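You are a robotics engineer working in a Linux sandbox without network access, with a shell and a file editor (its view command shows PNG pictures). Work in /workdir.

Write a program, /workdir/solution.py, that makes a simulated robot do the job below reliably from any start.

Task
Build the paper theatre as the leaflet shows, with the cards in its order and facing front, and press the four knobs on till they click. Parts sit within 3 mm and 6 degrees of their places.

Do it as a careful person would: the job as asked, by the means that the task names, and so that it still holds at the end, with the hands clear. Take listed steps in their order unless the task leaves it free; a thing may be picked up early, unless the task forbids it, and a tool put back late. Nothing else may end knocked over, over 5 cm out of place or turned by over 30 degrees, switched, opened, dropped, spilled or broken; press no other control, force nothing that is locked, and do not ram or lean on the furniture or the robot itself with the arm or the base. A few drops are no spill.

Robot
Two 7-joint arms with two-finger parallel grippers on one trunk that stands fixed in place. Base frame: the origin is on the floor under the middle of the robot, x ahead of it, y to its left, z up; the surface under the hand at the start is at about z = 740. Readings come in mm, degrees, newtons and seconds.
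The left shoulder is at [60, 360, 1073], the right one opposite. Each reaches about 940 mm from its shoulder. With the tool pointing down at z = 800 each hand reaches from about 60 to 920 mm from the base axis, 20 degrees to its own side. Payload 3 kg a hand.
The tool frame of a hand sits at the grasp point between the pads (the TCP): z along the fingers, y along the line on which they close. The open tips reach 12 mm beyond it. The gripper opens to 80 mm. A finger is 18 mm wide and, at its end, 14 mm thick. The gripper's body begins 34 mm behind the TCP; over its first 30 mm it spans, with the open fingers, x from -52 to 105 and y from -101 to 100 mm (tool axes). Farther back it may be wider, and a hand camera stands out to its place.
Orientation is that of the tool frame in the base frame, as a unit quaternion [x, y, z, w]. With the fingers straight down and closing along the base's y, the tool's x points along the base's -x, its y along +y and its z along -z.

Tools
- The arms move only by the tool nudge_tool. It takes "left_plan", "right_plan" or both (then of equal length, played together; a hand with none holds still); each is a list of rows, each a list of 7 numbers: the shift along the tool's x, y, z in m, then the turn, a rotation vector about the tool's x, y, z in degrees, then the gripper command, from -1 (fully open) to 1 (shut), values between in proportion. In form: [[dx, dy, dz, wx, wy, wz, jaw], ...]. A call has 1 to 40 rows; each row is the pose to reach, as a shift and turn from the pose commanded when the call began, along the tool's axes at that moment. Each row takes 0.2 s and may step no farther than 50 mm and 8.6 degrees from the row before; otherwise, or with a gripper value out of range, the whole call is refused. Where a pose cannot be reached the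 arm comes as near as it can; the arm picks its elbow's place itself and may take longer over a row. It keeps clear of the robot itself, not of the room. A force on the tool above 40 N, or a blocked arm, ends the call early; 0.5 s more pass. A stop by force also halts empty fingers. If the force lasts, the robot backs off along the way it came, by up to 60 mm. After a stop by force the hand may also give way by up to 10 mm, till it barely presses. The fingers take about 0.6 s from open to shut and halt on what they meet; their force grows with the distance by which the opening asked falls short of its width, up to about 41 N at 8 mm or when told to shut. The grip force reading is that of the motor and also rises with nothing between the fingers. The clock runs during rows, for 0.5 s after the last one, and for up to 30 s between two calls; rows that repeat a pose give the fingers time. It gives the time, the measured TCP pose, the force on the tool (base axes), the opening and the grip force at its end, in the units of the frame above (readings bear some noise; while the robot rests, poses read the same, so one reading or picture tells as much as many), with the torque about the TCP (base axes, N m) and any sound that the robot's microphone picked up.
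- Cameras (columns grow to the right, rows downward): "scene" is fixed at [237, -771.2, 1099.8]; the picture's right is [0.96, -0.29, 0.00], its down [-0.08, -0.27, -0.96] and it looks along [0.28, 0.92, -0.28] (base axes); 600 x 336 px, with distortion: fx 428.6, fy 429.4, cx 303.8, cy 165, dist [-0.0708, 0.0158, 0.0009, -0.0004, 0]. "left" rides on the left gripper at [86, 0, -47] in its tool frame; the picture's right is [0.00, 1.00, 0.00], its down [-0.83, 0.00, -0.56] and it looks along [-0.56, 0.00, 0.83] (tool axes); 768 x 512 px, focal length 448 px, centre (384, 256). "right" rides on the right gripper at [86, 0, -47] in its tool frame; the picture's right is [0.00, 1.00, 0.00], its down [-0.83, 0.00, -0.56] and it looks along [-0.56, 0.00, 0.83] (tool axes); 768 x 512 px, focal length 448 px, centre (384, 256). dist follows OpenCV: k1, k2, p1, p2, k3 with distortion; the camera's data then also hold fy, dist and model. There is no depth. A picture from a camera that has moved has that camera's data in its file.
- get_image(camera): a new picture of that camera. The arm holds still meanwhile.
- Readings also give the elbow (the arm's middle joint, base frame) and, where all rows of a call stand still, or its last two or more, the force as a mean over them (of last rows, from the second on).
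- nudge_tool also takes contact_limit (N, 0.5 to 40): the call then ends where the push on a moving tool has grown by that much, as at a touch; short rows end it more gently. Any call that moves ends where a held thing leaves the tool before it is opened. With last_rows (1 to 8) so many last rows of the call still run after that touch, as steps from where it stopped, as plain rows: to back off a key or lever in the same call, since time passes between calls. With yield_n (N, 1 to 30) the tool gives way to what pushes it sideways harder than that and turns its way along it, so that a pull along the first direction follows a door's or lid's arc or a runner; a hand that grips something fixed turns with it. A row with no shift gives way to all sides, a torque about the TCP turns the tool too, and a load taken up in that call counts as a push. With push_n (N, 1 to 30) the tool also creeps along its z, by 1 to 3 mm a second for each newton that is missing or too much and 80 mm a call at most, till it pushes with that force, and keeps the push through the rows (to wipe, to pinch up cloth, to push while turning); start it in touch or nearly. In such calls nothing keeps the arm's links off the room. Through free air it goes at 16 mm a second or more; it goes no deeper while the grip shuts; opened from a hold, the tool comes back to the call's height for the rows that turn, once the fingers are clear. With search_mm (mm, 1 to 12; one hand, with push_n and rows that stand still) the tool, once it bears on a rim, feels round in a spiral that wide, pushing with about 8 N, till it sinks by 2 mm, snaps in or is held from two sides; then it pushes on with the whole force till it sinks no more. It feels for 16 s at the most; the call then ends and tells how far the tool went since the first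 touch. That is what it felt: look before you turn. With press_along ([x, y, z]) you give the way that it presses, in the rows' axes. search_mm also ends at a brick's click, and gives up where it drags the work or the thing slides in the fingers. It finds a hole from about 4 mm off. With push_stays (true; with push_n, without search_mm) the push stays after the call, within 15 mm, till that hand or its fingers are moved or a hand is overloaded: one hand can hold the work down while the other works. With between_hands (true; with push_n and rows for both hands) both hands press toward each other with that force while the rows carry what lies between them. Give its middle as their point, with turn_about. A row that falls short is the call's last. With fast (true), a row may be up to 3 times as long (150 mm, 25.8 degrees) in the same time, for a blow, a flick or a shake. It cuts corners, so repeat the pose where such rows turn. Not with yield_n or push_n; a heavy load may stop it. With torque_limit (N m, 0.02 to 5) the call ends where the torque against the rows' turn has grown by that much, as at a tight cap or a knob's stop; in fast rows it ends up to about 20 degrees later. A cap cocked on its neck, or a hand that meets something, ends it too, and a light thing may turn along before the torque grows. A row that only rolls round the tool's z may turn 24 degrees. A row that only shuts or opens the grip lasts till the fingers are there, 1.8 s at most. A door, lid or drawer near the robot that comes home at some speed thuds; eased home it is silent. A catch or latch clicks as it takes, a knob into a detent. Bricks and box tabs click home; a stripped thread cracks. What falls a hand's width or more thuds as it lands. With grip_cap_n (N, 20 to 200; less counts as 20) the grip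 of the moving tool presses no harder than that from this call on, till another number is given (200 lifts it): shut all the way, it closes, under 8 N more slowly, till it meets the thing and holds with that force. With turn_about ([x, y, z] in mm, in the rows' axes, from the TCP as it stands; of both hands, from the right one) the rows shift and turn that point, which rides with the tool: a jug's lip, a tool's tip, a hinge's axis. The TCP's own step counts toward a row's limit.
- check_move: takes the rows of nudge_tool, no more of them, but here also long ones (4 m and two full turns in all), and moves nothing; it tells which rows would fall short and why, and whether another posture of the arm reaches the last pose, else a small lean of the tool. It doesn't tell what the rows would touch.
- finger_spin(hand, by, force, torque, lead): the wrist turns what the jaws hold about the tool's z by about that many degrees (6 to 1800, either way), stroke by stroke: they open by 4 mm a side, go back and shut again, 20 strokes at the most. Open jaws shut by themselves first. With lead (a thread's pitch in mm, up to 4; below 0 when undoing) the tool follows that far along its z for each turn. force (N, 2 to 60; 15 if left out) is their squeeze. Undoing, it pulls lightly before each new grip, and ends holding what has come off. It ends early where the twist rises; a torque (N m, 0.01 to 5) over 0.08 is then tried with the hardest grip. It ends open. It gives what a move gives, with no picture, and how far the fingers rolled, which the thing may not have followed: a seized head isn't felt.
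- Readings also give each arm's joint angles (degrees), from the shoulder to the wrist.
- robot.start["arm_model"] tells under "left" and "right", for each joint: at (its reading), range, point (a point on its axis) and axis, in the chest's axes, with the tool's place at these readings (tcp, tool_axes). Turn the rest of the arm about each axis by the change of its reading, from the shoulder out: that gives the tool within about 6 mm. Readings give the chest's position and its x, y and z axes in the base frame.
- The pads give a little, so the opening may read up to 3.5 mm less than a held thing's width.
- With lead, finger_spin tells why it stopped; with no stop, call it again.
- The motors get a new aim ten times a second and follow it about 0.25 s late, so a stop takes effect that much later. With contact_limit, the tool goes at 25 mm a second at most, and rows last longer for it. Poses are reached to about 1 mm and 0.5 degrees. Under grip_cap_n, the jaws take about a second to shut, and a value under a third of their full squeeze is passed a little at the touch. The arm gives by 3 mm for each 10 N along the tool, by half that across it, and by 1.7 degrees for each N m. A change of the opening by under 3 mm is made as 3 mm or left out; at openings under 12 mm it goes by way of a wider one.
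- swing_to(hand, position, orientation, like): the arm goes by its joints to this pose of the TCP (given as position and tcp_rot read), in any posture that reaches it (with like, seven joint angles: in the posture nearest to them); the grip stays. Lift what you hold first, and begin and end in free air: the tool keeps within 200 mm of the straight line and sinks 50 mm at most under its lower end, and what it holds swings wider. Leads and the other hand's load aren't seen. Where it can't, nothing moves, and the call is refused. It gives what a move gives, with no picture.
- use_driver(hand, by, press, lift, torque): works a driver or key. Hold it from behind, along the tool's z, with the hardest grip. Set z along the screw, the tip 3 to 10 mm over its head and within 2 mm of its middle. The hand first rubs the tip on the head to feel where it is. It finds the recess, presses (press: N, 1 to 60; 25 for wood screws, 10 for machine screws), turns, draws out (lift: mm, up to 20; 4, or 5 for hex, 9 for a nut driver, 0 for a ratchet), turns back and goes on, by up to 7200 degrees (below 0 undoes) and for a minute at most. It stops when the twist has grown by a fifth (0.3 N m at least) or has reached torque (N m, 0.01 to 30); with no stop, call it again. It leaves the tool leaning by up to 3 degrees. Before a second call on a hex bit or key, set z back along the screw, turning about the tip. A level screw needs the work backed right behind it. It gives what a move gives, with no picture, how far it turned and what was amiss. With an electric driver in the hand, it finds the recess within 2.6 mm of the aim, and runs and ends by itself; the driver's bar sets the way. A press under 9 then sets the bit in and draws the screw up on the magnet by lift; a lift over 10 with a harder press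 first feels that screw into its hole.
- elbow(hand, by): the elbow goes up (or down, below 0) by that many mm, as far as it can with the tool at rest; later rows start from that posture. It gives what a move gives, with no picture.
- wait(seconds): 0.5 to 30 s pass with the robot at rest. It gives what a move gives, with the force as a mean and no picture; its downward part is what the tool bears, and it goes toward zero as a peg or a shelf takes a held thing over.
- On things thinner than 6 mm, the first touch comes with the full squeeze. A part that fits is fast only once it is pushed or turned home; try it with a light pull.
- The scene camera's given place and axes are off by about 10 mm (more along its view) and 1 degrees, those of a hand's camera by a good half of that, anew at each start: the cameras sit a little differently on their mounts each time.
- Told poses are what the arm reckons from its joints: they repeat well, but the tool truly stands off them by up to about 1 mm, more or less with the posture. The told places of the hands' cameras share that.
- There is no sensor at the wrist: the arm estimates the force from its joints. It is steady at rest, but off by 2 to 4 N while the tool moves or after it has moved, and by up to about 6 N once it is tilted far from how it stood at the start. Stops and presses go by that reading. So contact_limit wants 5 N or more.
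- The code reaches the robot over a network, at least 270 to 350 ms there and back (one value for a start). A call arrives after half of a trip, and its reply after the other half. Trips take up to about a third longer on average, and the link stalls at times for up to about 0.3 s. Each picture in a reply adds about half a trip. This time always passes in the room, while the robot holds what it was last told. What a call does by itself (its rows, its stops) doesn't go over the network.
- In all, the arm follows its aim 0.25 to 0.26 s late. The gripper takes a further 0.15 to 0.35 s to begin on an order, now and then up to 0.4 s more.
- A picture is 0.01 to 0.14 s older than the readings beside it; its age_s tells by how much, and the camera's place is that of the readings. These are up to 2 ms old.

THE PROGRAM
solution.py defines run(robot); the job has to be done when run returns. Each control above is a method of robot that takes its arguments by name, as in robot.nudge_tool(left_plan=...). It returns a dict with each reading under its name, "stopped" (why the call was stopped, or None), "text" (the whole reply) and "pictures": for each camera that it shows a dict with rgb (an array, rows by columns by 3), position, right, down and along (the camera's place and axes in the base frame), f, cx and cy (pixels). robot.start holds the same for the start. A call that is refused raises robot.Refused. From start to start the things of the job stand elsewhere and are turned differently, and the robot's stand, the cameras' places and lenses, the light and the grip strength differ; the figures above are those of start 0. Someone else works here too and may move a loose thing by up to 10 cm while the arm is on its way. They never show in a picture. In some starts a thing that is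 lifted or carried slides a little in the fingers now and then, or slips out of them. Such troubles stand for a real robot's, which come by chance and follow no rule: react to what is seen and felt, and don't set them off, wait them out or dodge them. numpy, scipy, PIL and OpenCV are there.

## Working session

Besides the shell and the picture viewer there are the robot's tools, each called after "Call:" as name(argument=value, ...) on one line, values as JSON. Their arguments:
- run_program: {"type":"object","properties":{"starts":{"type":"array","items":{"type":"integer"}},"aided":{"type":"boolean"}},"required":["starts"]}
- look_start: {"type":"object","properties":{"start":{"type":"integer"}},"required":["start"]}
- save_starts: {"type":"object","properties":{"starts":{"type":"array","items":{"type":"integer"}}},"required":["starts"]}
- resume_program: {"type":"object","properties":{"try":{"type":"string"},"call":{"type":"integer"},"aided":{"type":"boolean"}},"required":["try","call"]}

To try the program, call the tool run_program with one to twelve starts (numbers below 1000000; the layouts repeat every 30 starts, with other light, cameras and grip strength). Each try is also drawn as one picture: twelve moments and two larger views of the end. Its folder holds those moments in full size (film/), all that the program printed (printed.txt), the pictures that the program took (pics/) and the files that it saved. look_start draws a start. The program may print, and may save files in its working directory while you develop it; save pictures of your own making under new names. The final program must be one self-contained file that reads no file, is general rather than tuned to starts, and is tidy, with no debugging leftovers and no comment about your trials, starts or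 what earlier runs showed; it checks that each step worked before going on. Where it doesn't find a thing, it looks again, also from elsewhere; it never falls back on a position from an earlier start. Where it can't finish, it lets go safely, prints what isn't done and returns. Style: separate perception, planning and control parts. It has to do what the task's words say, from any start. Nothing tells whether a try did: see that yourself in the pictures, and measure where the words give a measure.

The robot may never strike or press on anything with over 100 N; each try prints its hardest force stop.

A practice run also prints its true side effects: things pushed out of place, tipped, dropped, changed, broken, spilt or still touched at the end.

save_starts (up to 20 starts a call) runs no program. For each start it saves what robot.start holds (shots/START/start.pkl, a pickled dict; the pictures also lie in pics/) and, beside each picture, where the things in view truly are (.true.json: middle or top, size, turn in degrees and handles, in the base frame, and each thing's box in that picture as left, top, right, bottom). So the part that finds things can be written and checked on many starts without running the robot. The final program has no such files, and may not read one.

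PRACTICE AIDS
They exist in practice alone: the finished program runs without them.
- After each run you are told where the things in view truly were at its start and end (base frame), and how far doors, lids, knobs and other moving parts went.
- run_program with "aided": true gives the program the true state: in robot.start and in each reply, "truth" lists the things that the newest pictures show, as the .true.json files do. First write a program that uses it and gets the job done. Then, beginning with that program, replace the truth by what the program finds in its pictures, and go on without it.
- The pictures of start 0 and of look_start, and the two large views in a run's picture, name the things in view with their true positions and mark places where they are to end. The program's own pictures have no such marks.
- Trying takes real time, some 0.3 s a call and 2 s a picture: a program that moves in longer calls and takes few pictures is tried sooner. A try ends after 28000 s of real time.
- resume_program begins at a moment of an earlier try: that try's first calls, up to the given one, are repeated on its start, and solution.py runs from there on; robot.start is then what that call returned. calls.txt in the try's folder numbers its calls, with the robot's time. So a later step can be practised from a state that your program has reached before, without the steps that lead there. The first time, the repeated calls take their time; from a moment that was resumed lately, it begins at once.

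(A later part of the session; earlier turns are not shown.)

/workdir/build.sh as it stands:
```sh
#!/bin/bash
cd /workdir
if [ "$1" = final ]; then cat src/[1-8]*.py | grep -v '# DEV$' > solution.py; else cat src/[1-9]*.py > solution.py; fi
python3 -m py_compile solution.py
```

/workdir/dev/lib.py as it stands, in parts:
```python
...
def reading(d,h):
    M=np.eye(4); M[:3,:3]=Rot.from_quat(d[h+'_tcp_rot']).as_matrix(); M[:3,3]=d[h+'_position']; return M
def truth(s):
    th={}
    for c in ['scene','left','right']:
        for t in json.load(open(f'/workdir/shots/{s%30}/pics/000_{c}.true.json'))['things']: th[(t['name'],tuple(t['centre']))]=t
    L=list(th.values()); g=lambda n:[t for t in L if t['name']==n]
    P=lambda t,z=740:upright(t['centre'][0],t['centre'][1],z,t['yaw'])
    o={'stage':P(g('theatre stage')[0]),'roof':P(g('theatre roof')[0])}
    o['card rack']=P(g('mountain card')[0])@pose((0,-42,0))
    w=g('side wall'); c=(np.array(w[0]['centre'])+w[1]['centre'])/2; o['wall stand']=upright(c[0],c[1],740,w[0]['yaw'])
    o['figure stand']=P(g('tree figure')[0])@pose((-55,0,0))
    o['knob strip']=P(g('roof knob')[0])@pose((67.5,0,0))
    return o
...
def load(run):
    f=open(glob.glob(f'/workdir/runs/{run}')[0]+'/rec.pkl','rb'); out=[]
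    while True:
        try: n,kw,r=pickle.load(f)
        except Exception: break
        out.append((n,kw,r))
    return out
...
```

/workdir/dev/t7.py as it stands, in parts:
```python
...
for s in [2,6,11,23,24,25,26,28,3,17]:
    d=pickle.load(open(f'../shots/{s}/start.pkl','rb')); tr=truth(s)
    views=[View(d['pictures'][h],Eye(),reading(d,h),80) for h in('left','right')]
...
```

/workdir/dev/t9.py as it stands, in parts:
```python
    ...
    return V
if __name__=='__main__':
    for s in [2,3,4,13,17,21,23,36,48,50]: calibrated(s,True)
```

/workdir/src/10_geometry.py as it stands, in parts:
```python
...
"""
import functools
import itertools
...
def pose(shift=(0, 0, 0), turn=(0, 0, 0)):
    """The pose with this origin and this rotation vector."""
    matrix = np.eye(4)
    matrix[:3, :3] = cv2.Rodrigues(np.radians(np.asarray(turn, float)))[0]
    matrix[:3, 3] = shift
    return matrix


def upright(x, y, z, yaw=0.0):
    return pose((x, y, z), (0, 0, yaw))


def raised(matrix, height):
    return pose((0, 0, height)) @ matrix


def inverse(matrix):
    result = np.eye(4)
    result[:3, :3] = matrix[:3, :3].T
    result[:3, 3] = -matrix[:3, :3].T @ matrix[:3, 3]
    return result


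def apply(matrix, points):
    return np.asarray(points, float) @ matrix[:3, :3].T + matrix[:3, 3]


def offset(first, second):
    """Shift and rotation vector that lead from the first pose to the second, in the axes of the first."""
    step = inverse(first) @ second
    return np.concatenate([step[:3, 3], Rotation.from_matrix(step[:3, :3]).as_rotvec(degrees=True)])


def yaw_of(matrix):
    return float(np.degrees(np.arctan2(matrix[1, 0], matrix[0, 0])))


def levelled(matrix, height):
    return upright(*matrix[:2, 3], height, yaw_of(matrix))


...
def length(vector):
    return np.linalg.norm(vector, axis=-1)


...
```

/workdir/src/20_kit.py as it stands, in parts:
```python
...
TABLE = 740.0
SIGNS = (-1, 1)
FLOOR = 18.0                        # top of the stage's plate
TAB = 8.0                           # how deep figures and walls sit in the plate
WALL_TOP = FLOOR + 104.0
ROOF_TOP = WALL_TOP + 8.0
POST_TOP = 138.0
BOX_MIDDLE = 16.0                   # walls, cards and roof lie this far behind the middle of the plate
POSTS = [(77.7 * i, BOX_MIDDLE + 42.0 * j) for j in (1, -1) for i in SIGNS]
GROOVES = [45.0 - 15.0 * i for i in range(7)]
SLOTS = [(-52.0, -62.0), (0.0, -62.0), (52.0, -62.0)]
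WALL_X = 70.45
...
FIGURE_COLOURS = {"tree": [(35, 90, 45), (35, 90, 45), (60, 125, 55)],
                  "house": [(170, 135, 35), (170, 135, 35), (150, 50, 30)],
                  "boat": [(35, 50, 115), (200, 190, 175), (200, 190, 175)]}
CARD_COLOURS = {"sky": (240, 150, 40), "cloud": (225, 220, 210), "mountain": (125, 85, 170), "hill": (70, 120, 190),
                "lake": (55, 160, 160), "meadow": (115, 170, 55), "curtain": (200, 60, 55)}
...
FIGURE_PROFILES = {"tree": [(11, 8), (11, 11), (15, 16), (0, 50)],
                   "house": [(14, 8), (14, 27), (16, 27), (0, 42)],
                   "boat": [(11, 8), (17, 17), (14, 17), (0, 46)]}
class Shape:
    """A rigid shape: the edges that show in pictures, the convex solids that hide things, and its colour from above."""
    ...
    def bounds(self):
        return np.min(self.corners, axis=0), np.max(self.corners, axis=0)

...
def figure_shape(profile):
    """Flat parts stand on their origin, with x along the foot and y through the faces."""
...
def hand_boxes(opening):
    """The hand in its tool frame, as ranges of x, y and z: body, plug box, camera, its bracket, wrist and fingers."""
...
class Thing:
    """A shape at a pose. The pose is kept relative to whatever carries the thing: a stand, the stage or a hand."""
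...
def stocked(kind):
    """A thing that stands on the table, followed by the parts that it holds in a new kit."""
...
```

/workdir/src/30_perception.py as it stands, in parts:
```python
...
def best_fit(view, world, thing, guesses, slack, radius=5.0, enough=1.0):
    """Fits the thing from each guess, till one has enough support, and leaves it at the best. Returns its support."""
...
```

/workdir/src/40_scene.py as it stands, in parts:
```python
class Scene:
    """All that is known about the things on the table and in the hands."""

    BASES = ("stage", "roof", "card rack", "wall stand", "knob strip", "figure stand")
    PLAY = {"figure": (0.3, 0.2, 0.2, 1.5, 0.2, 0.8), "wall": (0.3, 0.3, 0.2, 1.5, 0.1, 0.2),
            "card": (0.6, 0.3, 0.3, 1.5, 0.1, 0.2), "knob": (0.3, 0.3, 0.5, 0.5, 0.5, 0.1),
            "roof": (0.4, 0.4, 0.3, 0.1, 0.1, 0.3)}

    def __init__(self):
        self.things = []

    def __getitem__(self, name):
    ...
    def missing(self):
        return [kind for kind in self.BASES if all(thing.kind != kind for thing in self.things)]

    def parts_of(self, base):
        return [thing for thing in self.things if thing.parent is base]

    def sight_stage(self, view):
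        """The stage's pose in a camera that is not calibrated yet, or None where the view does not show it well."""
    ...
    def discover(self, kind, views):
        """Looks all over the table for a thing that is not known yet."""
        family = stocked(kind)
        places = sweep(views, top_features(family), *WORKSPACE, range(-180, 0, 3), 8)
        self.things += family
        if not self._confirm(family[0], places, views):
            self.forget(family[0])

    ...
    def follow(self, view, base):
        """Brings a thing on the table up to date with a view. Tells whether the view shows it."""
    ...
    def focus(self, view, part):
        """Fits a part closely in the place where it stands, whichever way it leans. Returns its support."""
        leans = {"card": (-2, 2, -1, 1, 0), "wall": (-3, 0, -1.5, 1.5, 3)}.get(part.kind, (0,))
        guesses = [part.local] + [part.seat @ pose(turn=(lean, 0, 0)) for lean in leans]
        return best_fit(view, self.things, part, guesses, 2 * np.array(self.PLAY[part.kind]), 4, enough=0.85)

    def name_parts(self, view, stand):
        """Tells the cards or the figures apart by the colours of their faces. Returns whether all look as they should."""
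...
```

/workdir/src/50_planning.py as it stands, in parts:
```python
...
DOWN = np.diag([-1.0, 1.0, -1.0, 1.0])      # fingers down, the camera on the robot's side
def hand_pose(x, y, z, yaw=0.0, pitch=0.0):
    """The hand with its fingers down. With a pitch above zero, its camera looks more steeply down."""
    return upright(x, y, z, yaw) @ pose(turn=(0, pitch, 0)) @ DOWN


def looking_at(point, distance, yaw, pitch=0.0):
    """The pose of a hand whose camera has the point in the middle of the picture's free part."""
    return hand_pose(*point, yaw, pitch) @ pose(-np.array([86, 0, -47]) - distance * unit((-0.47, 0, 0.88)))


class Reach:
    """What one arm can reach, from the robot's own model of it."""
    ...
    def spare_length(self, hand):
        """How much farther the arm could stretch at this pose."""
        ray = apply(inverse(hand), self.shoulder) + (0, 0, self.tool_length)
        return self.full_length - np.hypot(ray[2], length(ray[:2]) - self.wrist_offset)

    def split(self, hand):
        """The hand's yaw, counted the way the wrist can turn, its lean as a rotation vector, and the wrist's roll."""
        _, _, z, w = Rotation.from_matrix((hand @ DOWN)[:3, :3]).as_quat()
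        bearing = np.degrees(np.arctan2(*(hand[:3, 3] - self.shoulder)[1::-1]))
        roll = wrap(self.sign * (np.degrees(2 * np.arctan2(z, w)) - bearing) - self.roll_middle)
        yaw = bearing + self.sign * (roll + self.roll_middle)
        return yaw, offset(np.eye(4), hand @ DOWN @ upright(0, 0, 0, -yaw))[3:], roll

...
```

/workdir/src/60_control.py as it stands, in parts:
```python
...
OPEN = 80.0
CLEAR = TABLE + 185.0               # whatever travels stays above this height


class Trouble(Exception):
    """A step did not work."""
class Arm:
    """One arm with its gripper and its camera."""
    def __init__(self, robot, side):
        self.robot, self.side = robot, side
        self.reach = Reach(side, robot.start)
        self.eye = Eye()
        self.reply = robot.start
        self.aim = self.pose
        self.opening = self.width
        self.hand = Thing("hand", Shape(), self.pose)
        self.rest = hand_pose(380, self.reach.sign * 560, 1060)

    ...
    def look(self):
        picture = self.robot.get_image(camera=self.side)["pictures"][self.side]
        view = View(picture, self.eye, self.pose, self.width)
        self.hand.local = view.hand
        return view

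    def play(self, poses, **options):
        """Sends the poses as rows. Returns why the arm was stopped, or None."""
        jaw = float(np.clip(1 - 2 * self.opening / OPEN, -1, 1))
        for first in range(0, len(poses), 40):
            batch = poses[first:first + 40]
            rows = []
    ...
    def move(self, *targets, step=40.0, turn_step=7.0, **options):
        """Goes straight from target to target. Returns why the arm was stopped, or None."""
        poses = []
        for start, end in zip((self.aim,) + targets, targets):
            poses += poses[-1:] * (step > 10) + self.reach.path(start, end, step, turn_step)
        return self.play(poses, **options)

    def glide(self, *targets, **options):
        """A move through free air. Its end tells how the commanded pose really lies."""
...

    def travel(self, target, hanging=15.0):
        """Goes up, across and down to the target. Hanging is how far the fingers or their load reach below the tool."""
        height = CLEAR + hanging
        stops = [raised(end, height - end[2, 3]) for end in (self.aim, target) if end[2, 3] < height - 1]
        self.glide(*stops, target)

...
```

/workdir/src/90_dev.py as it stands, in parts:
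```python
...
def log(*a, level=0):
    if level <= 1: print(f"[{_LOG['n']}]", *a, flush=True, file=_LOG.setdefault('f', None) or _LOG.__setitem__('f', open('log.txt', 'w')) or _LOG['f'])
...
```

```bash
cd /workdir && cat > src/55_planner.py <<'EOF'
# How each kind of part is handled: its width in the fingers, their opening around it, the grasp point in the part,
# the shifts and tilts within its plane that a grasp may have, and how far above its seat it enters and is let go.
Handling = collections.namedtuple("Handling", "width opening point shifts tilts entry release")
HANDLING = {"figure": Handling(4.0, 22, (0, 0, 26), (0,), (0, -8, 8, -16, 16, -24, 24), TAB, 0),
            "wall": Handling(13.0, 32, (0, -2.5, 102), (0, -20, 20), (0, -8, 8, -16, 16, -24, 24), TAB, 0),
            "card": Handling(2.0, 18, (0, 0, 100), (0, -25, 25), (0, -8, 8, -16, 16), WALL_TOP - FLOOR, 15),
            "roof": Handling(14.0, 36, (0, 0, 25), (0, -15, 15), (0, -8, 8, -16, 16), POST_TOP - WALL_TOP, 0),
            "knob": Handling(16.3, 32, (0, 0, 15), (0,), (0,), POST_TOP - ROOF_TOP, 0)}
Plan = collections.namedtuple("Plan", "cost side grasp seat")


def building_steps():
    """The steps of the leaflet: the name of a part and the poses on the stage that are right for it."""
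    steps = [(name, [upright(x, y, FLOOR - TAB)]) for name, (x, y) in zip(FIGURE_COLOURS, SLOTS)]
    steps += [("wall", [upright(side * WALL_X, BOX_MIDDLE, FLOOR - TAB, -90 * side)]) for side in SIGNS]
    steps += [(name, [upright(0, BOX_MIDDLE + y, FLOOR)]) for name, y in zip(CARD_COLOURS, GROOVES)]
    steps += [("roof", [upright(0, BOX_MIDDLE, WALL_TOP, yaw) for yaw in (0, 180)])]
    return steps + [("knob", [upright(x, y, ROOF_TOP, yaw) for yaw in range(0, 360, 30)]) for x, y in POSTS]


def grasps(kind):
    """The ways to hold a part, the plainest first: a cost and the tool's pose in the part's frame."""
    way = HANDLING[kind]
    yaws = (0, 90, 180, 270) if kind == "knob" else (0, 180)
    choices = sorted(((shift / 60) ** 2 + (tilt / 30) ** 2, shift, tilt, yaw)
                     for shift in way.shifts for tilt in way.tilts for yaw in yaws)
    return [(cost, pose(np.add(way.point, (shift, 0, 0)), (0, tilt, 0)) @ upright(0, 0, 0, yaw) @ DOWN)
            for cost, shift, tilt, yaw in choices]


def clearance(hand, opening, points):
    """The least distance between the hand at this pose and the points."""
    boxes = hand_boxes(opening)
    local = apply(inverse(hand), points[length(points - hand[:3, 3]) < 190])[:, None]
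    return length(np.maximum(0, np.maximum(boxes[..., 0] - local, local - boxes[..., 1]))).min(initial=99)


def awkwardness(reach, hand, height, opening, obstacles):
    """How hard it is to come down to a pose from a height. From 1 on, it cannot be done."""
    strain = max(reach.strain(hand), reach.strain(raised(hand, max(0, height - hand[2, 3]))))
    if strain >= 1:
        return np.inf
    crowding = max(0.0, (12 - clearance(hand, opening, obstacles)) / 10.5) ** 2
    return strain + crowding + 0.1 * (reach.split(hand)[2] / 150) ** 2 if crowding < 1 else np.inf


def plan_transfer(scene, reaches, part, seats, stage=None):
    """The easiest way to bring a part to one of its seats, with the stage where it is or at the given pose."""
    way = HANDLING[part.kind]
    obstacles = scene.obstacles(part)
    height = scene.headroom() + way.point[2]
    best = Plan(np.inf, None, None, None)
    for (cost, grasp), (side, reach) in itertools.product(grasps(part.kind), reaches.items()):
        if cost < best.cost and clearance(grasp, way.opening + 10, part.shape.cloud) > 3:
            cost += awkwardness(reach, part.pose @ grasp, height, way.opening, obstacles)
            for seat in seats if cost < best.cost else []:
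                hand = raised(scene["stage"].pose @ seat @ grasp, way.release)
                total = cost + awkwardness(reach, hand, height, way.opening, obstacles)
                if total < best.cost:
                    best = Plan(total, side, grasp, seat)
    return best


EOF
python3 - <<'EOF'
s=open('/workdir/src/10_geometry.py').read()
s=s.replace('import functools','import collections\nimport functools')
open('/workdir/src/10_geometry.py','w').write(s)
s=open('/workdir/src/40_scene.py').read()
s=s.rstrip('\n')+'''

    def headroom(self):
        """The height above which the hands and their loads pass over everything on the table."""
        standing = [thing for thing in self.things if thing.parent is None or thing.parent in self.things]
        tops = [apply(thing.pose, thing.shape.corners)[:, 2].max() for thing in standing]
        return max(tops + [TABLE + POST_TOP]) + 20


'''
open('/workdir/src/40_scene.py','w').write(s)
EOF
cat > dev/t15.py <<'EOF'
from lib import *
def ideal(s):
    d=pickle.load(open(f'../shots/{s}/start.pkl','rb')); tr=truth(s); sc=Scene()
    for k in tr:
        f=stocked(k); f[0].local=tr[k]; sc.things+=f
    for p,n in zip(sc.parts_of(sc['card rack']),['hill','cloud','curtain','lake','mountain','meadow','sky']): p.name=n
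    for p,n in zip(sc.parts_of(sc['figure stand']),['house','boat','tree']): p.name=n; p.shape=figure_shape(FIGURE_PROFILES[n])
    return sc,{h:Reach(h,d) for h in('left','right')}
if __name__=='__main__':
  for s in range(30):
    sc,R=ideal(s); out=[]; t0=time.time()
    for name,seats in building_steps():
        plan,part=min(((plan_transfer(sc,R,p,seats),p) for p in sc.things if p.name==name and p.parent is not sc['stage']),key=lambda x:x[0].cost)
        if plan.side is None: out.append('  NONE  ')
        else: out.append(f"{plan.side[0]}{plan.cost:3.1f}{'s' if plan.grasp[0,3] else ' '}{np.degrees(np.arccos(-plan.grasp[2,2])):2.0f} ".replace(' 0 ','   ').replace('0.','.'))
        part.parent=sc['stage']; part.local=seats[0]
    print(f'{s:2}',''.join(out),round(time.time()-t0))
EOF
cd dev; python3 t15.py
```

```text
 0 r1.6 16 r.9      NONE  r.0    r.2s 8 l.7    r1.0    l1.6    r1.0    r1.5s 8 l1.6    r1.2  8 l.0    l1.2    l1.2    r1.5    l1.5     5
 1   NONE  l1.4      NONE  r.2  8 r.0    l.6    l1.2    l1.2    l1.3    l1.3    l1.4    l1.4    l.0    r1.2    r1.2    l1.5    l1.5     4
 2 r1.4 16 r.7    r1.4 16 r1.5 24 r.4 16   NONE    NONE    NONE    NONE    NONE  l2.1s 8 l1.5s 8   NONE    NONE    NONE  l1.3    r1.5     2
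 3   NONE    NONE    NONE  r.0    r.1    l.9    l1.8    l1.7    l1.9s   l1.7    l1.7    l1.8    r.0    r1.2    r1.2    r1.5    r1.6     4
 4 l1.4 16 l.7    r1.4 16 r.0    r.0    l.1  8 r.7    l.7    l.7    l.7    l.7    l.7    r.0    r1.2    r1.2    l1.5    r1.5     3
 5   NONE  l1.6      NONE  r.0    r.0    l.8    l1.7    l1.6    l1.7    l1.6    l1.6    l1.6    r.0    r1.2    r1.2    l1.5    l1.5     4
 6 l1.4 16 l1.0    r1.4 16 r.4 16 r.4 16   NONE  l1.1  8 l.9s   l.8    l.7    l1.0    l.7    l.4s16 l1.2      NONE  l1.0    r1.5     3
 7 l2.4 16 l1.6      NONE  r.4 16 r.0    l.6    l1.3    l1.4    r1.2s 8 l1.4    l1.4    l1.4    l.0    l1.2    r1.2    l1.5    l1.5     4
 8 l1.5 16   NONE    NONE  r.0    r.0    l.0    l.8    l.8    l.8    l.8    l.8    l.8    r.0    r1.2    r1.2    l1.5    r1.5     3
 9 r1.4 16 r.7    r1.4 16 r.0    r.0    l.0    l.7    l.7    r.7    l.7    l.7    l.7    r.0    r1.2    r1.2    l1.5    r1.5     4
10 l1.5 16 r.7    r1.4 16 r.0    r.0    l.0    l.8    l.8    l.8    l.8    l.8    l.8    l.0    l1.2    l1.2    l1.5    l1.5     4
11   NONE  l2.5  8   NONE  r.0    r.0    l1.2s   l1.9s   l1.9s   l1.9s   l1.8    l1.8    l1.8    r.0    r1.2    r1.2    r1.5    r1.5     3
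12 r1.4 16 r.7    r1.4 16 r.0    r.0    l.0    l.8    l.8    r.7    l.8    l.8    l.8    r.0    l1.2    r1.2    r1.5    l1.5     4
13 r2.3 16   NONE    NONE  r.0    r.0      NONE    NONE    NONE    NONE    NONE    NONE    NONE  r.0    r1.2    r1.2    r1.5    r1.5     3
14 r1.4 16 r.7    r1.4 16 r.0    r.0    l.0    l.7    l.7    l.7    l.7    l.7    l.7    r.0    l1.2    r1.2    l1.5    l1.5     4
15 r2.4 16   NONE    NONE  r.0    r.0    l1.3 16 l1.6    l1.6    l1.6    l1.6    l1.6    l1.6    r.0    r1.2    r1.2    r1.5    r1.5     4
16 r1.4 16 r.7    r1.4 16 r.0    r.1    l.0    r.7    l.7    r.7    l.7    l.7    r.7    l.0    l1.2    r1.2    r1.5    l1.5     4
17   NONE  r1.4  8 r2.6 24 r.1  8   NONE  l.4  8 l1.2s 8 l1.2s 8 l1.3s 8 l1.6s 8 l2.0s 8   NONE  r.3s 8 r1.2      NONE  r.9      NONE   2
18 r1.9 16 r1.0  8 r1.4 16   NONE  r.6    l.1  8 l.8    l.8    r.7    l.8    l.8    l.8    r.0      NONE  r1.2    l1.0    l1.5     3
19 r1.4 16 r.7    r1.4 16 r.5 16 r.0      NONE  r1.0s   r1.2s 8 r.7    r.9    l1.2    r.7    r.0      NONE  r1.2    l1.0    r1.5     3
20 r1.5 16 r.7      NONE  r.0    r.0    l1.1  8 r.8    l1.2  8 r.8    r1.1s   l1.2s   r.8    r.0    r1.2    r1.2    r1.5    r1.5     3
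21   NONE    NONE    NONE  r.0    r.0      NONE    NONE    NONE    NONE    NONE    NONE    NONE  r.0    r1.2    r1.2    r1.5    r1.5     4
22 l1.5 16 l.7      NONE  r.0    r.0    l.0    l.8    l.8    l.8    l.8    l.8    l.8    r.0    r1.2    l1.2    r1.5    r1.5     4
23   NONE    NONE    NONE  r.0    r.8 16 l.9    l1.8    l1.7    l1.8s   l1.7    l1.7    l1.7    l.0    r1.2    l1.2    l1.5    l1.5     4
24 l1.4 16 r.7    r1.4 16 r.0    r.0    l.6s16 r.7    r.8    r.7    r.7    l.7    r.7    r.0    r1.2    r1.2    r1.5    r1.5     3
25 r1.4 16 r.7    r1.4 16 r.1    r.5    l1.0s16 r.9s   l1.2s 8 r.7    l.8    l.7    l.7    r.0    l1.4    r1.2    l1.5    r1.5     4
26 l1.5 16 l.7    r2.1 16 r.0      NONE  l.1    l.8    l.8    l.8    l.8    l.8    l.8    r.0    r1.2    l1.2    l1.5    l1.5     3
27 r1.8 16 r.7    r1.4 16 r1.0    r.0    l.0    l.8    l.8    r.7    l.8    l.8    l.8    r.0    l1.2    r1.2    l1.5    l1.5     3
28   NONE  l.7    r1.4 16 r.1  8 r.1  8   NONE  r.8      NONE  r.7    l1.6s 8 l1.3s 8 l1.0    r.0      NONE  r1.2    r.9    r1.5     2
29 l1.4 16 r.7    r1.4 16 r.1  8 r.1    l.0    l.7    l.7    l.7    l.7    l.7    l.7    l.0    l1.2      NONE  r.9    r1.5     3
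```

```bash
cd /workdir/dev; cat > t16.py <<'EOF'
from lib import *
for s in (13,21,2):
  rec=load(f'009_start{s}'); R={h:Reach(h,rec[0][2]) for h in('left','right')}
  for n,kw,r in rec:
    for h in R:
        k=f"{h} joints allow a turn about the tool's z of"
        if k in r and (s==13 or abs(r[h+'_position'][2]-1125)>8):
            P=reading(r,h); roll=R[h].split(P)[2]; a=sorted(roll-R[h].sign*np.array(r[k]))
            print(s,h,P[:3,3].round(),'spare',round(R[h].spare_length(P)),'roll',round(roll),'J7c',round(r[h+'_joint angles'][6]+45),'range',np.round(a))
EOF
python3 t16.py
```

```text
13 right [ 380. -560. 1060.] spare 372 roll 13 J7c 22 range [-217.  213.]
13 left [ 500.  220. 1130.] spare 194 roll 63 J7c 59 range [-157.  163.]
13 left [ 670.  220. 1120.] spare 67 roll 58 J7c 57 range [-172.  168.]
13 left [ 561.   30. 1130.] spare 95 roll 78 J7c 77 range [-202.  168.]
13 left [ 497. -116.  996.] spare 169 roll 98 J7c 109 range [-192.  158.]
13 left [ 553.  -36. 1004.] spare 177 roll 29 J7c 32 range [-191.  169.]
13 left [ 618.  -43. 1010.] spare 102 roll -24 J7c -16 range [-184.  166.]
13 left [ 602. -105. 1020.] spare 93 roll -65 J7c -46 range [-185.  155.]
13 left [ 379.  560. 1060.] spare 371 roll 13 J7c 15 range [-217.  213.]
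13 right [ 500. -219. 1129.] spare 192 roll 63 J7c 59 range [-157.  163.]
13 right [ 670. -220. 1119.] spare 69 roll 58 J7c 59 range [-172.  168.]
13 right [ 559.  -30. 1131.] spare 96 roll 79 J7c 78 range [-171.  169.]
13 right [497. -97. 995.] spare 310 roll 81 J7c 88 range [-169.  151.]
13 right [ 552. -176. 1003.] spare 276 roll 11 J7c 7 range [-159.  161.]
13 right [ 618. -168. 1010.] spare 197 roll -41 J7c -40 range [-161.  159.]
13 right [ 603. -106. 1020.] spare 218 roll -80 J7c -64 range [-180.  150.]
13 right [ 542. -106. 1100.] spare 275 roll 73 J7c 82 range [-177.  153.]
21 right [ 380. -560. 1060.] spare 371 roll 13 J7c 24 range [-217.  213.]
21 left [419. -70. 995.] spare 252 roll 100 J7c 112 range [-200.  150.]
21 left [ 475.    9. 1004.] spare 264 roll 30 J7c 29 range [-160.  160.]
21 left [ 540.    3. 1010.] spare 189 roll -23 J7c -20 range [-173.  167.]
21 left [ 525.  -60. 1019.] spare 177 roll -63 J7c -45 range [-183.  147.]
21 left [ 380.  560. 1061.] spare 369 roll 13 J7c 18 range [-217.  213.]
21 right [419. -50. 997.] spare 338 roll 91 J7c 98 range [-179.  161.]
21 right [ 474. -130. 1003.] spare 327 roll 19 J7c 16 range [-161.  169.]
21 right [ 540. -123. 1010.] spare 248 roll -34 J7c -34 range [-164.  156.]
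21 right [ 524.  -61. 1019.] spare 256 roll -72 J7c -57 range [-172.  148.]
21 right [ 463.  -60. 1100.] spare 307 roll 82 J7c 92 range [-188.  202.]
2 right [ 380. -560. 1060.] spare 371 roll 13 J7c 23 range [-217.  213.]
2 left [692. -30. 996.] spare 82 roll 82 J7c 89 range [-188.  162.]
2 left [ 748.   49. 1004.] spare 55 roll 14 J7c 19 range [-186.  174.]
2 left [ 380.  559. 1060.] spare 371 roll 13 J7c 15 range [-217.  213.]
2 right [691. -11. 996.] spare 104 roll 79 J7c 86 range [-191.  189.]
2 right [ 748.  -91. 1003.] spare 71 roll 11 J7c 15 range [-179.  171.]
2 right [ 798.  -21. 1020.] spare 12 roll -80 J7c -68 range [-180.  160.]
2 right [ 736.  -21. 1100.] spare 79 roll 72 J7c 80 range [-188.  162.]
```

```bash
cd /workdir && python3 - <<'EOF'
s=open('src/60_control.py').read()
s=s.replace('CLEAR = TABLE + 185.0               # whatever travels stays above this height\n','')
s=s.replace('''        self.hand = Thing("hand", Shape(), self.pose)
''','''        self.lag = np.eye(4)
        self.hand = Thing("hand", Shape(), self.pose)
        self.pads = Thing("pads", Shape(), parent=self.hand)
        self.load = None
''')
s=s.replace('''        self.hand.local = view.hand
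        return view
''','''        self.hand.local = view.hand
        self.lag = self.aim @ inverse(view.hand)
        return view

    def bringing(self, place):
        """The pose to command so that the load comes to this place, near where it was at the last look."""
        return self.lag @ place @ inverse(self.pads.local @ self.load.local)
''')
a=s.index('    def travel(')
s=s[:a]+'''    def creep(self, *targets, limit=10.0):
        """A slow move that ends at a touch. Returns why the arm was stopped, or None."""
        return self.move(*targets, step=5.0, turn_step=2.0, contact_limit=limit)

    def above(self, hand, height):
        """The pose, raised as far as it takes to bring the hand and its load above the height."""
        points = [corner for box in hand_boxes(self.opening) for corner in itertools.product(*box)]
        if self.load is not None:
            points += list(apply(self.pads.local @ self.load.local, self.load.shape.corners))
        return raised(hand, max(0.0, height - apply(hand, points)[:, 2].min()))

    def travel(self, target, height):
        """Goes up to the height, across, and down to the target."""
        stops = [self.above(end, height) for end in (self.aim, target) if self.above(end, height)[2, 3] > end[2, 3] + 2]
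        pace = {} if self.load is None else {"step": 30.0, "turn_step": 6.0}
        self.glide(*stops, target, **pace)
        self.lag = np.eye(4)

    def grip(self, opening):
        self.opening = opening
        self.play([self.aim])


'''
open('src/60_control.py','w').write(s)
s=open('src/55_planner.py').read()
s=s.replace("[upright(x, y, FLOOR - TAB)])","[upright(x, y, FLOOR - TAB, yaw) for yaw in (0, 180)])")
open('src/55_planner.py','w').write(s)
EOF
cat > src/70_job.py <<'EOF'
# ======================================================================================================================
# The job
# ======================================================================================================================

# Hand poses from which the left camera overlooks the table: x, y, z, yaw and pitch. The right one mirrors them.
OVERLOOKS = [(560, 30, 1130, 0, 15), (670, 220, 1120, 0, 15), (500, 220, 1130, 0, 20)]


class Builder:
    def __init__(self, robot):
        self.robot = robot
        self.arms = {side: Arm(robot, side) for side in ("left", "right")}
        self.reaches = {side: arm.reach for side, arm in self.arms.items()}
        self.scene = Scene()

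    def go(self, arm, target):
        """Takes an arm to a pose, once the other one is out of the way."""
        for other in self.arms.values():
            if other is not arm and length(offset(other.aim, other.rest)) > 20:
                other.travel(other.rest, self.scene.headroom())
        arm.travel(target, self.scene.headroom())

    def overlook(self, arm, spot):
        x, y, z, yaw, pitch = spot
        self.go(arm, hand_pose(x, arm.reach.sign * y, z, arm.reach.sign * yaw, pitch))
        return arm.look()

    def survey(self):
        views = []
        for arm in self.arms.values():
            views += self.calibrate(arm, [self.overlook(arm, spot) for spot in OVERLOOKS])
        for kind in self.scene.missing():
            self.scene.discover(kind, views)
        if self.scene.missing():
            raise Trouble("not found: " + ", ".join(self.scene.missing()))
        for name in ("card rack", "figure stand"):
            self.inspect(self.scene[name])

    def calibrate(self, arm, views):
        sightings = [(view.told, self.scene.sight_stage(view)) for view in views]
        stage = self.scene["stage"]
        for yaw, pitch in ((-5, -10), (55, -5), (105, 0), (150, 15)):
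            hand = looking_at(stage.pose[:3, 3] + (0, 0, 35), 320, -arm.reach.sign * yaw, pitch)
            if arm.reach.strain(hand) < 0.7:
                self.go(arm, hand)
                views.append(arm.look())
                sightings.append((views[-1].told, self.scene.sight_stage(views[-1])))
        sightings = [sighting for sighting in sightings if sighting[1] is not None]
        misfits = arm.eye.calibrate(sightings)
        log("calibrated", arm.side, offset(np.eye(4), arm.eye.correction), misfits)  # DEV
        stage.local = levelled(sightings[-1][0] @ arm.eye.correction @ sightings[-1][1], TABLE)
        return views

    def inspect(self, stand):
        distance = 400 if stand.kind == "card rack" else 260
        options = [(arm, looking_at(stand.pose[:3, 3] + (0, 0, 45), distance, yaw_of(stand.pose) + turn, -3))
                   for arm in self.arms.values() for turn in (90, -90, 60, -60, 120, -120)]
        options = [(arm, hand) for arm, hand in options if arm.reach.strain(hand) < 0.4 and hand[0, 3] > 300]
        for arm, hand in sorted(options, key=lambda option: length(offset(option[0].aim, option[1])))[:4]:
            self.go(arm, hand)
            view = arm.look()
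            if self.scene.follow(view, stand) and self.scene.name_parts(view, stand):
                return
        raise Trouble(f"cannot tell the parts on the {stand.name} apart")

    def watch(self, arm, base):
        """Looks at a thing on the table. Returns the view, or None where the thing is no longer at its known place."""
        before = base.pose
        view = arm.look()
        if self.scene.follow(view, base):
            return view if length(offset(before, base.pose)) < 8 else None
        raise Trouble(f"lost sight of the {base.name}")

    def pick(self, part, seats):
        way, scene = HANDLING[part.kind], self.scene
        base = part.parent or part
        for _ in range(5):
            plan = plan_transfer(scene, self.reaches, part, seats)
            if plan.side is None:
                raise Trouble(f"no arm can bring the {part.name} to its place")
            log("PICK", part.name, plan.side, round(plan.cost, 2), offset(DOWN, plan.grasp))  # DEV
            arm = self.arms[plan.side]
            arm.opening = OPEN
            self.go(arm, arm.above(raised(part.pose @ plan.grasp, 70), scene.headroom()))
            view = self.watch(arm, base)
            if view is None:
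                continue
            arm.opening = way.opening
            arm.glide(raised(part.pose @ plan.grasp, part.shape.bounds()[1][2] - way.point[2] + 25), step=20)
            view = self.watch(arm, base)
            if view is None:
                continue
            if base is not part:
                share = scene.focus(view, part)
                log("   focus", round(share, 2), offset(part.seat, part.local))  # DEV
            stop = arm.creep(arm.lag @ part.pose @ plan.grasp)
            if stop:
                raise Trouble(f"touched something on the way to the {part.name}: {stop}")
            arm.grip(0)
            log("   gripped", arm.width, arm.reply[arm.side + "_grip_force"], arm.force, offset(part.pose @ plan.grasp, arm.pose))  # DEV
            if abs(arm.width - way.width) > 1.5:
                raise Trouble(f"the {part.name} is not in the fingers")
            miss = offset(arm.pose, part.pose @ plan.grasp) * (part.kind != "knob", 0, 1, 0, part.kind != "knob", 0)
            arm.load, arm.pads.local = part, np.eye(4)
            part.parent, part.local = arm.pads, pose(miss[:3], miss[3:]) @ inverse(plan.grasp)
            self.feel(arm, arm.look())  # DEV
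            arm.glide(raised(arm.aim, 20), step=5)
            return arm, plan.seat
        raise Trouble(f"the {part.name} keeps moving")

    def feel(self, arm, view):
        before = arm.pads.local
        guesses = [before @ pose((x, 0, z)) for z in range(0, 22, 2) for x in (0, -2, 2)]
        share = best_fit(view, self.scene.things, arm.pads, guesses, (1, 0.5, 1, 0.5, 1, 0.5), 6, enough=0.6)
        log("   in hand", round(share, 2), offset(before, arm.pads.local), arm.width)  # DEV
        return share

    def carry(self, arm, seat):
        stage, way = self.scene["stage"], HANDLING[arm.load.kind]
        aside = pose((0, -4 * (arm.load.kind == "wall"), 0))
        for _ in range(5):
            arm.lag = np.eye(4)
            self.go(arm, arm.above(arm.bringing(raised(stage.pose @ seat @ aside, way.entry + 40)), self.scene.headroom()))
            for height in (22, 6, None):
                view = self.watch(arm, stage)
                if view is None:
                    break
                self.feel(arm, view)
                log("   at", offset(stage.pose @ seat, arm.load.pose))  # DEV
                if height is None:
                    return
                arm.move(arm.bringing(stage.pose @ raised(seat @ aside if height > 10 else seat, way.entry + height)), step=10)
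        raise Trouble("the stage keeps moving")

    def insert(self, arm, seat):
        stage, part = self.scene["stage"], arm.load
        way = HANDLING[part.kind]
        def state(tag):
            log("   ", tag, offset(stage.pose @ seat, part.pose), arm.force, arm.reply["stopped"], {k: v for k, v in arm.reply.items() if k not in self.robot.start and "allow" not in k})
        arm.creep(arm.bringing(stage.pose @ raised(seat, way.release)), limit=7)
        state("down")
        if offset(stage.pose @ seat, part.pose)[2] > way.entry - 2.5:
            arm.play([arm.aim] * 2, push_n=10, search_mm=3, press_along=(-arm.aim[2, :3]).tolist())
            state("searched")
            arm.lag = np.eye(4)
            if part.kind in ("card", "roof"):
                arm.creep(raised(arm.aim, way.release - offset(stage.pose @ seat, part.pose)[2]), limit=8)
                state("down")
        if part.kind == "knob":
            arm.move(raised(arm.aim, -offset(stage.pose @ seat, part.pose)[2] - 9), step=1.5, contact_limit=26)
            state("pressed")
        view = arm.look()
        self.scene.follow(view, stage)
        self.feel(arm, view)
        log("   ends", offset(stage.pose @ seat, part.pose))
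        arm.grip(way.opening)
        arm.load, part.parent = None, stage
        part.local = part.seat = seat
        arm.opening = way.opening
        arm.glide(arm.above(raised(arm.aim, 70), self.scene.headroom()), step=20)
        view = arm.look()
        self.scene.follow(view, stage)
        log("   VERIFY", part.name, round(self.scene.focus(view, part), 2), offset(seat, part.local))

    def build(self):
        self.survey()
        stage = self.scene["stage"]
        for name, seats in building_steps():
            part = next(thing for thing in self.scene.things if thing.name == name and thing.parent is not stage)
            arm, seat = self.pick(part, seats)
            self.carry(arm, seat)
            self.insert(arm, seat)


def run(robot):
    builder = Builder(robot)
    try:
        builder.build()
    except Trouble as trouble:
        print("Not done:", trouble)
EOF
./build.sh && echo ok
```

```text
ok
```

Call:
run_program(starts=[9,12], aided=true)

```text
start 9: the program ran to its end; ended at 431 s after 229 calls; force stops 0; side effects: theatre lake is still touched; picture: runs/010_start9/film.png
truly, at the start (base frame, mm): theatre stage middle [618.0, 5.0, 809.0], turned -89.0 degrees; side wall middle [712.0, -257.0, 801.0], turned -94.0 degrees; side wall middle [707.0, -326.0, 801.0], turned 86.0 degrees; sky card middle [733.0, 242.0, 795.0], turned -89.0 degrees; cloud card middle [527.0, 238.0, 795.0], turned -89.0 degrees; mountain card middle [651.0, 240.0, 795.0], turned -89.0 degrees; hill card middle [485.0, 237.0, 795.0], turned -89.0 degrees; lake card middle [611.0, 239.0, 795.0], turned -89.0 degrees; meadow card middle [691.0, 241.0, 795.0], turned -89.0 degrees; curtain card middle [569.0, 238.0,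 795.0], turned -89.0 degrees; theatre roof middle [558.0, -263.0, 760.0], turned -95.0 degrees; tree figure middle [474.0, 3.0, 771.0], turned -85.0 degrees; house figure middle [465.0, 113.0, 767.0], turned -85.0 degrees; boat figure middle [470.0, 58.0, 769.0], turned -85.0 degrees; roof knob middle [436.0, -163.0, 759.0], turned -86.0 degrees; roof knob middle [439.0, -208.0, 759.0], turned -86.0 degrees
truly, at the end (base frame, mm): theatre stage middle [619.0, 4.0, 809.0], turned -93.0 degrees; side wall middle [639.0, 71.0, 804.0], turned -93.0 degrees; side wall middle [631.0, -65.0, 804.0], turned 87.0 degrees; sky card middle [688.0, -4.0, 874.0], turned -76.0 degrees; cloud card middle [670.0, -5.0, 874.0], turned -83.0 degrees; mountain card middle [650.0, 1.0, 808.0], turned -93.0 degrees; hill card middle [640.0, 3.0, 881.0], turned -93.0 degrees; lake card middle [619.0, -1.0, 948.0], turned -93.0 degrees; theatre roof middle [558.0, -263.0, 760.0], turned -95.0 degrees; tree figure middle [560.0, 59.0, 775.0], turned -93.0 degrees; house figure middle [572.0, 1.0, 760.0], turned -171.0 degrees; boat figure middle [555.0, -45.0, 773.0], turned -93.0 degrees; roof knob middle [436.0, -163.0, 759.0], turned -86.0 degrees; roof knob middle [439.0, -208.0, 759.0], turned -86.0 degrees; roof knob middle [442.0, -253.0, 759.0], turned -86.0 degrees; roof knob middle [445.0, -298.0, 759.0], turned -86.0 degrees
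Not done: lost sight of the stage
real 553 cpu 35

start 12: the program ran to its end; ended at 204 s after 98 calls; force stops 0; side effects: none; picture: runs/010_start12/film.png
truly, at the start (base frame, mm): theatre stage middle [603.0, 34.0, 809.0], turned -123.0 degrees; side wall middle [660.0, -150.0, 801.0], turned -90.0 degrees; side wall middle [659.0, -219.0, 801.0], turned 90.0 degrees; sky card middle [682.0, 258.0, 795.0], turned -97.0 degrees; cloud card middle [477.0, 283.0, 795.0], turned -97.0 degrees; mountain card middle [600.0, 268.0, 795.0], turned -97.0 degrees; hill card middle [435.0, 288.0, 795.0], turned -97.0 degrees; lake card middle [560.0, 273.0, 795.0], turned -97.0 degrees; meadow card middle [640.0, 263.0, 795.0], turned -97.0 degrees; curtain card middle [519.0, 278.0, 795.0], turned -97.0 degrees; theatre roof middle [502.0, -241.0, 760.0], turned -102.0 degrees; tree figure middle [421.0, -31.0, 771.0], turned -60.0 degrees; house figure middle [366.0, 64.0, 767.0], turned -60.0 degrees; boat figure middle [393.0, 17.0, 769.0], turned -60.0 degrees; roof knob middle [367.0, -154.0, 759.0], turned -90.0 degrees; roof knob middle [367.0, -199.0, 759.0], turned -90.0 degrees
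truly, at the end (base frame, mm): theatre stage middle [599.0, 38.0, 809.0], turned -122.0 degrees; side wall middle [660.0, -150.0, 801.0], turned -90.0 degrees; side wall middle [659.0, -219.0, 801.0], turned 90.0 degrees; sky card middle [682.0, 258.0, 795.0], turned -97.0 degrees; cloud card middle [477.0, 283.0, 795.0], turned -97.0 degrees; mountain card middle [600.0, 268.0, 795.0], turned -97.0 degrees; hill card middle [435.0, 288.0, 795.0], turned -97.0 degrees; lake card middle [560.0, 273.0, 795.0], turned -97.0 degrees; meadow card middle [640.0, 263.0, 795.0], turned -97.0 degrees; curtain card middle [519.0, 278.0, 795.0], turned -97.0 degrees; theatre roof middle [502.0, -241.0, 760.0], turned -102.0 degrees; tree figure middle [573.0, 115.0, 775.0], turned -122.0 degrees; house figure middle [546.0, 70.0, 771.0], turned -122.0 degrees; boat figure middle [518.0, 26.0, 773.0], turned -122.0 degrees; roof knob middle [367.0, -154.0, 759.0], turned -90.0 degrees; roof knob middle [367.0, -199.0, 759.0], turned -90.0 degrees
Not done: lost sight of the wall stand
real 215 cpu 18
```

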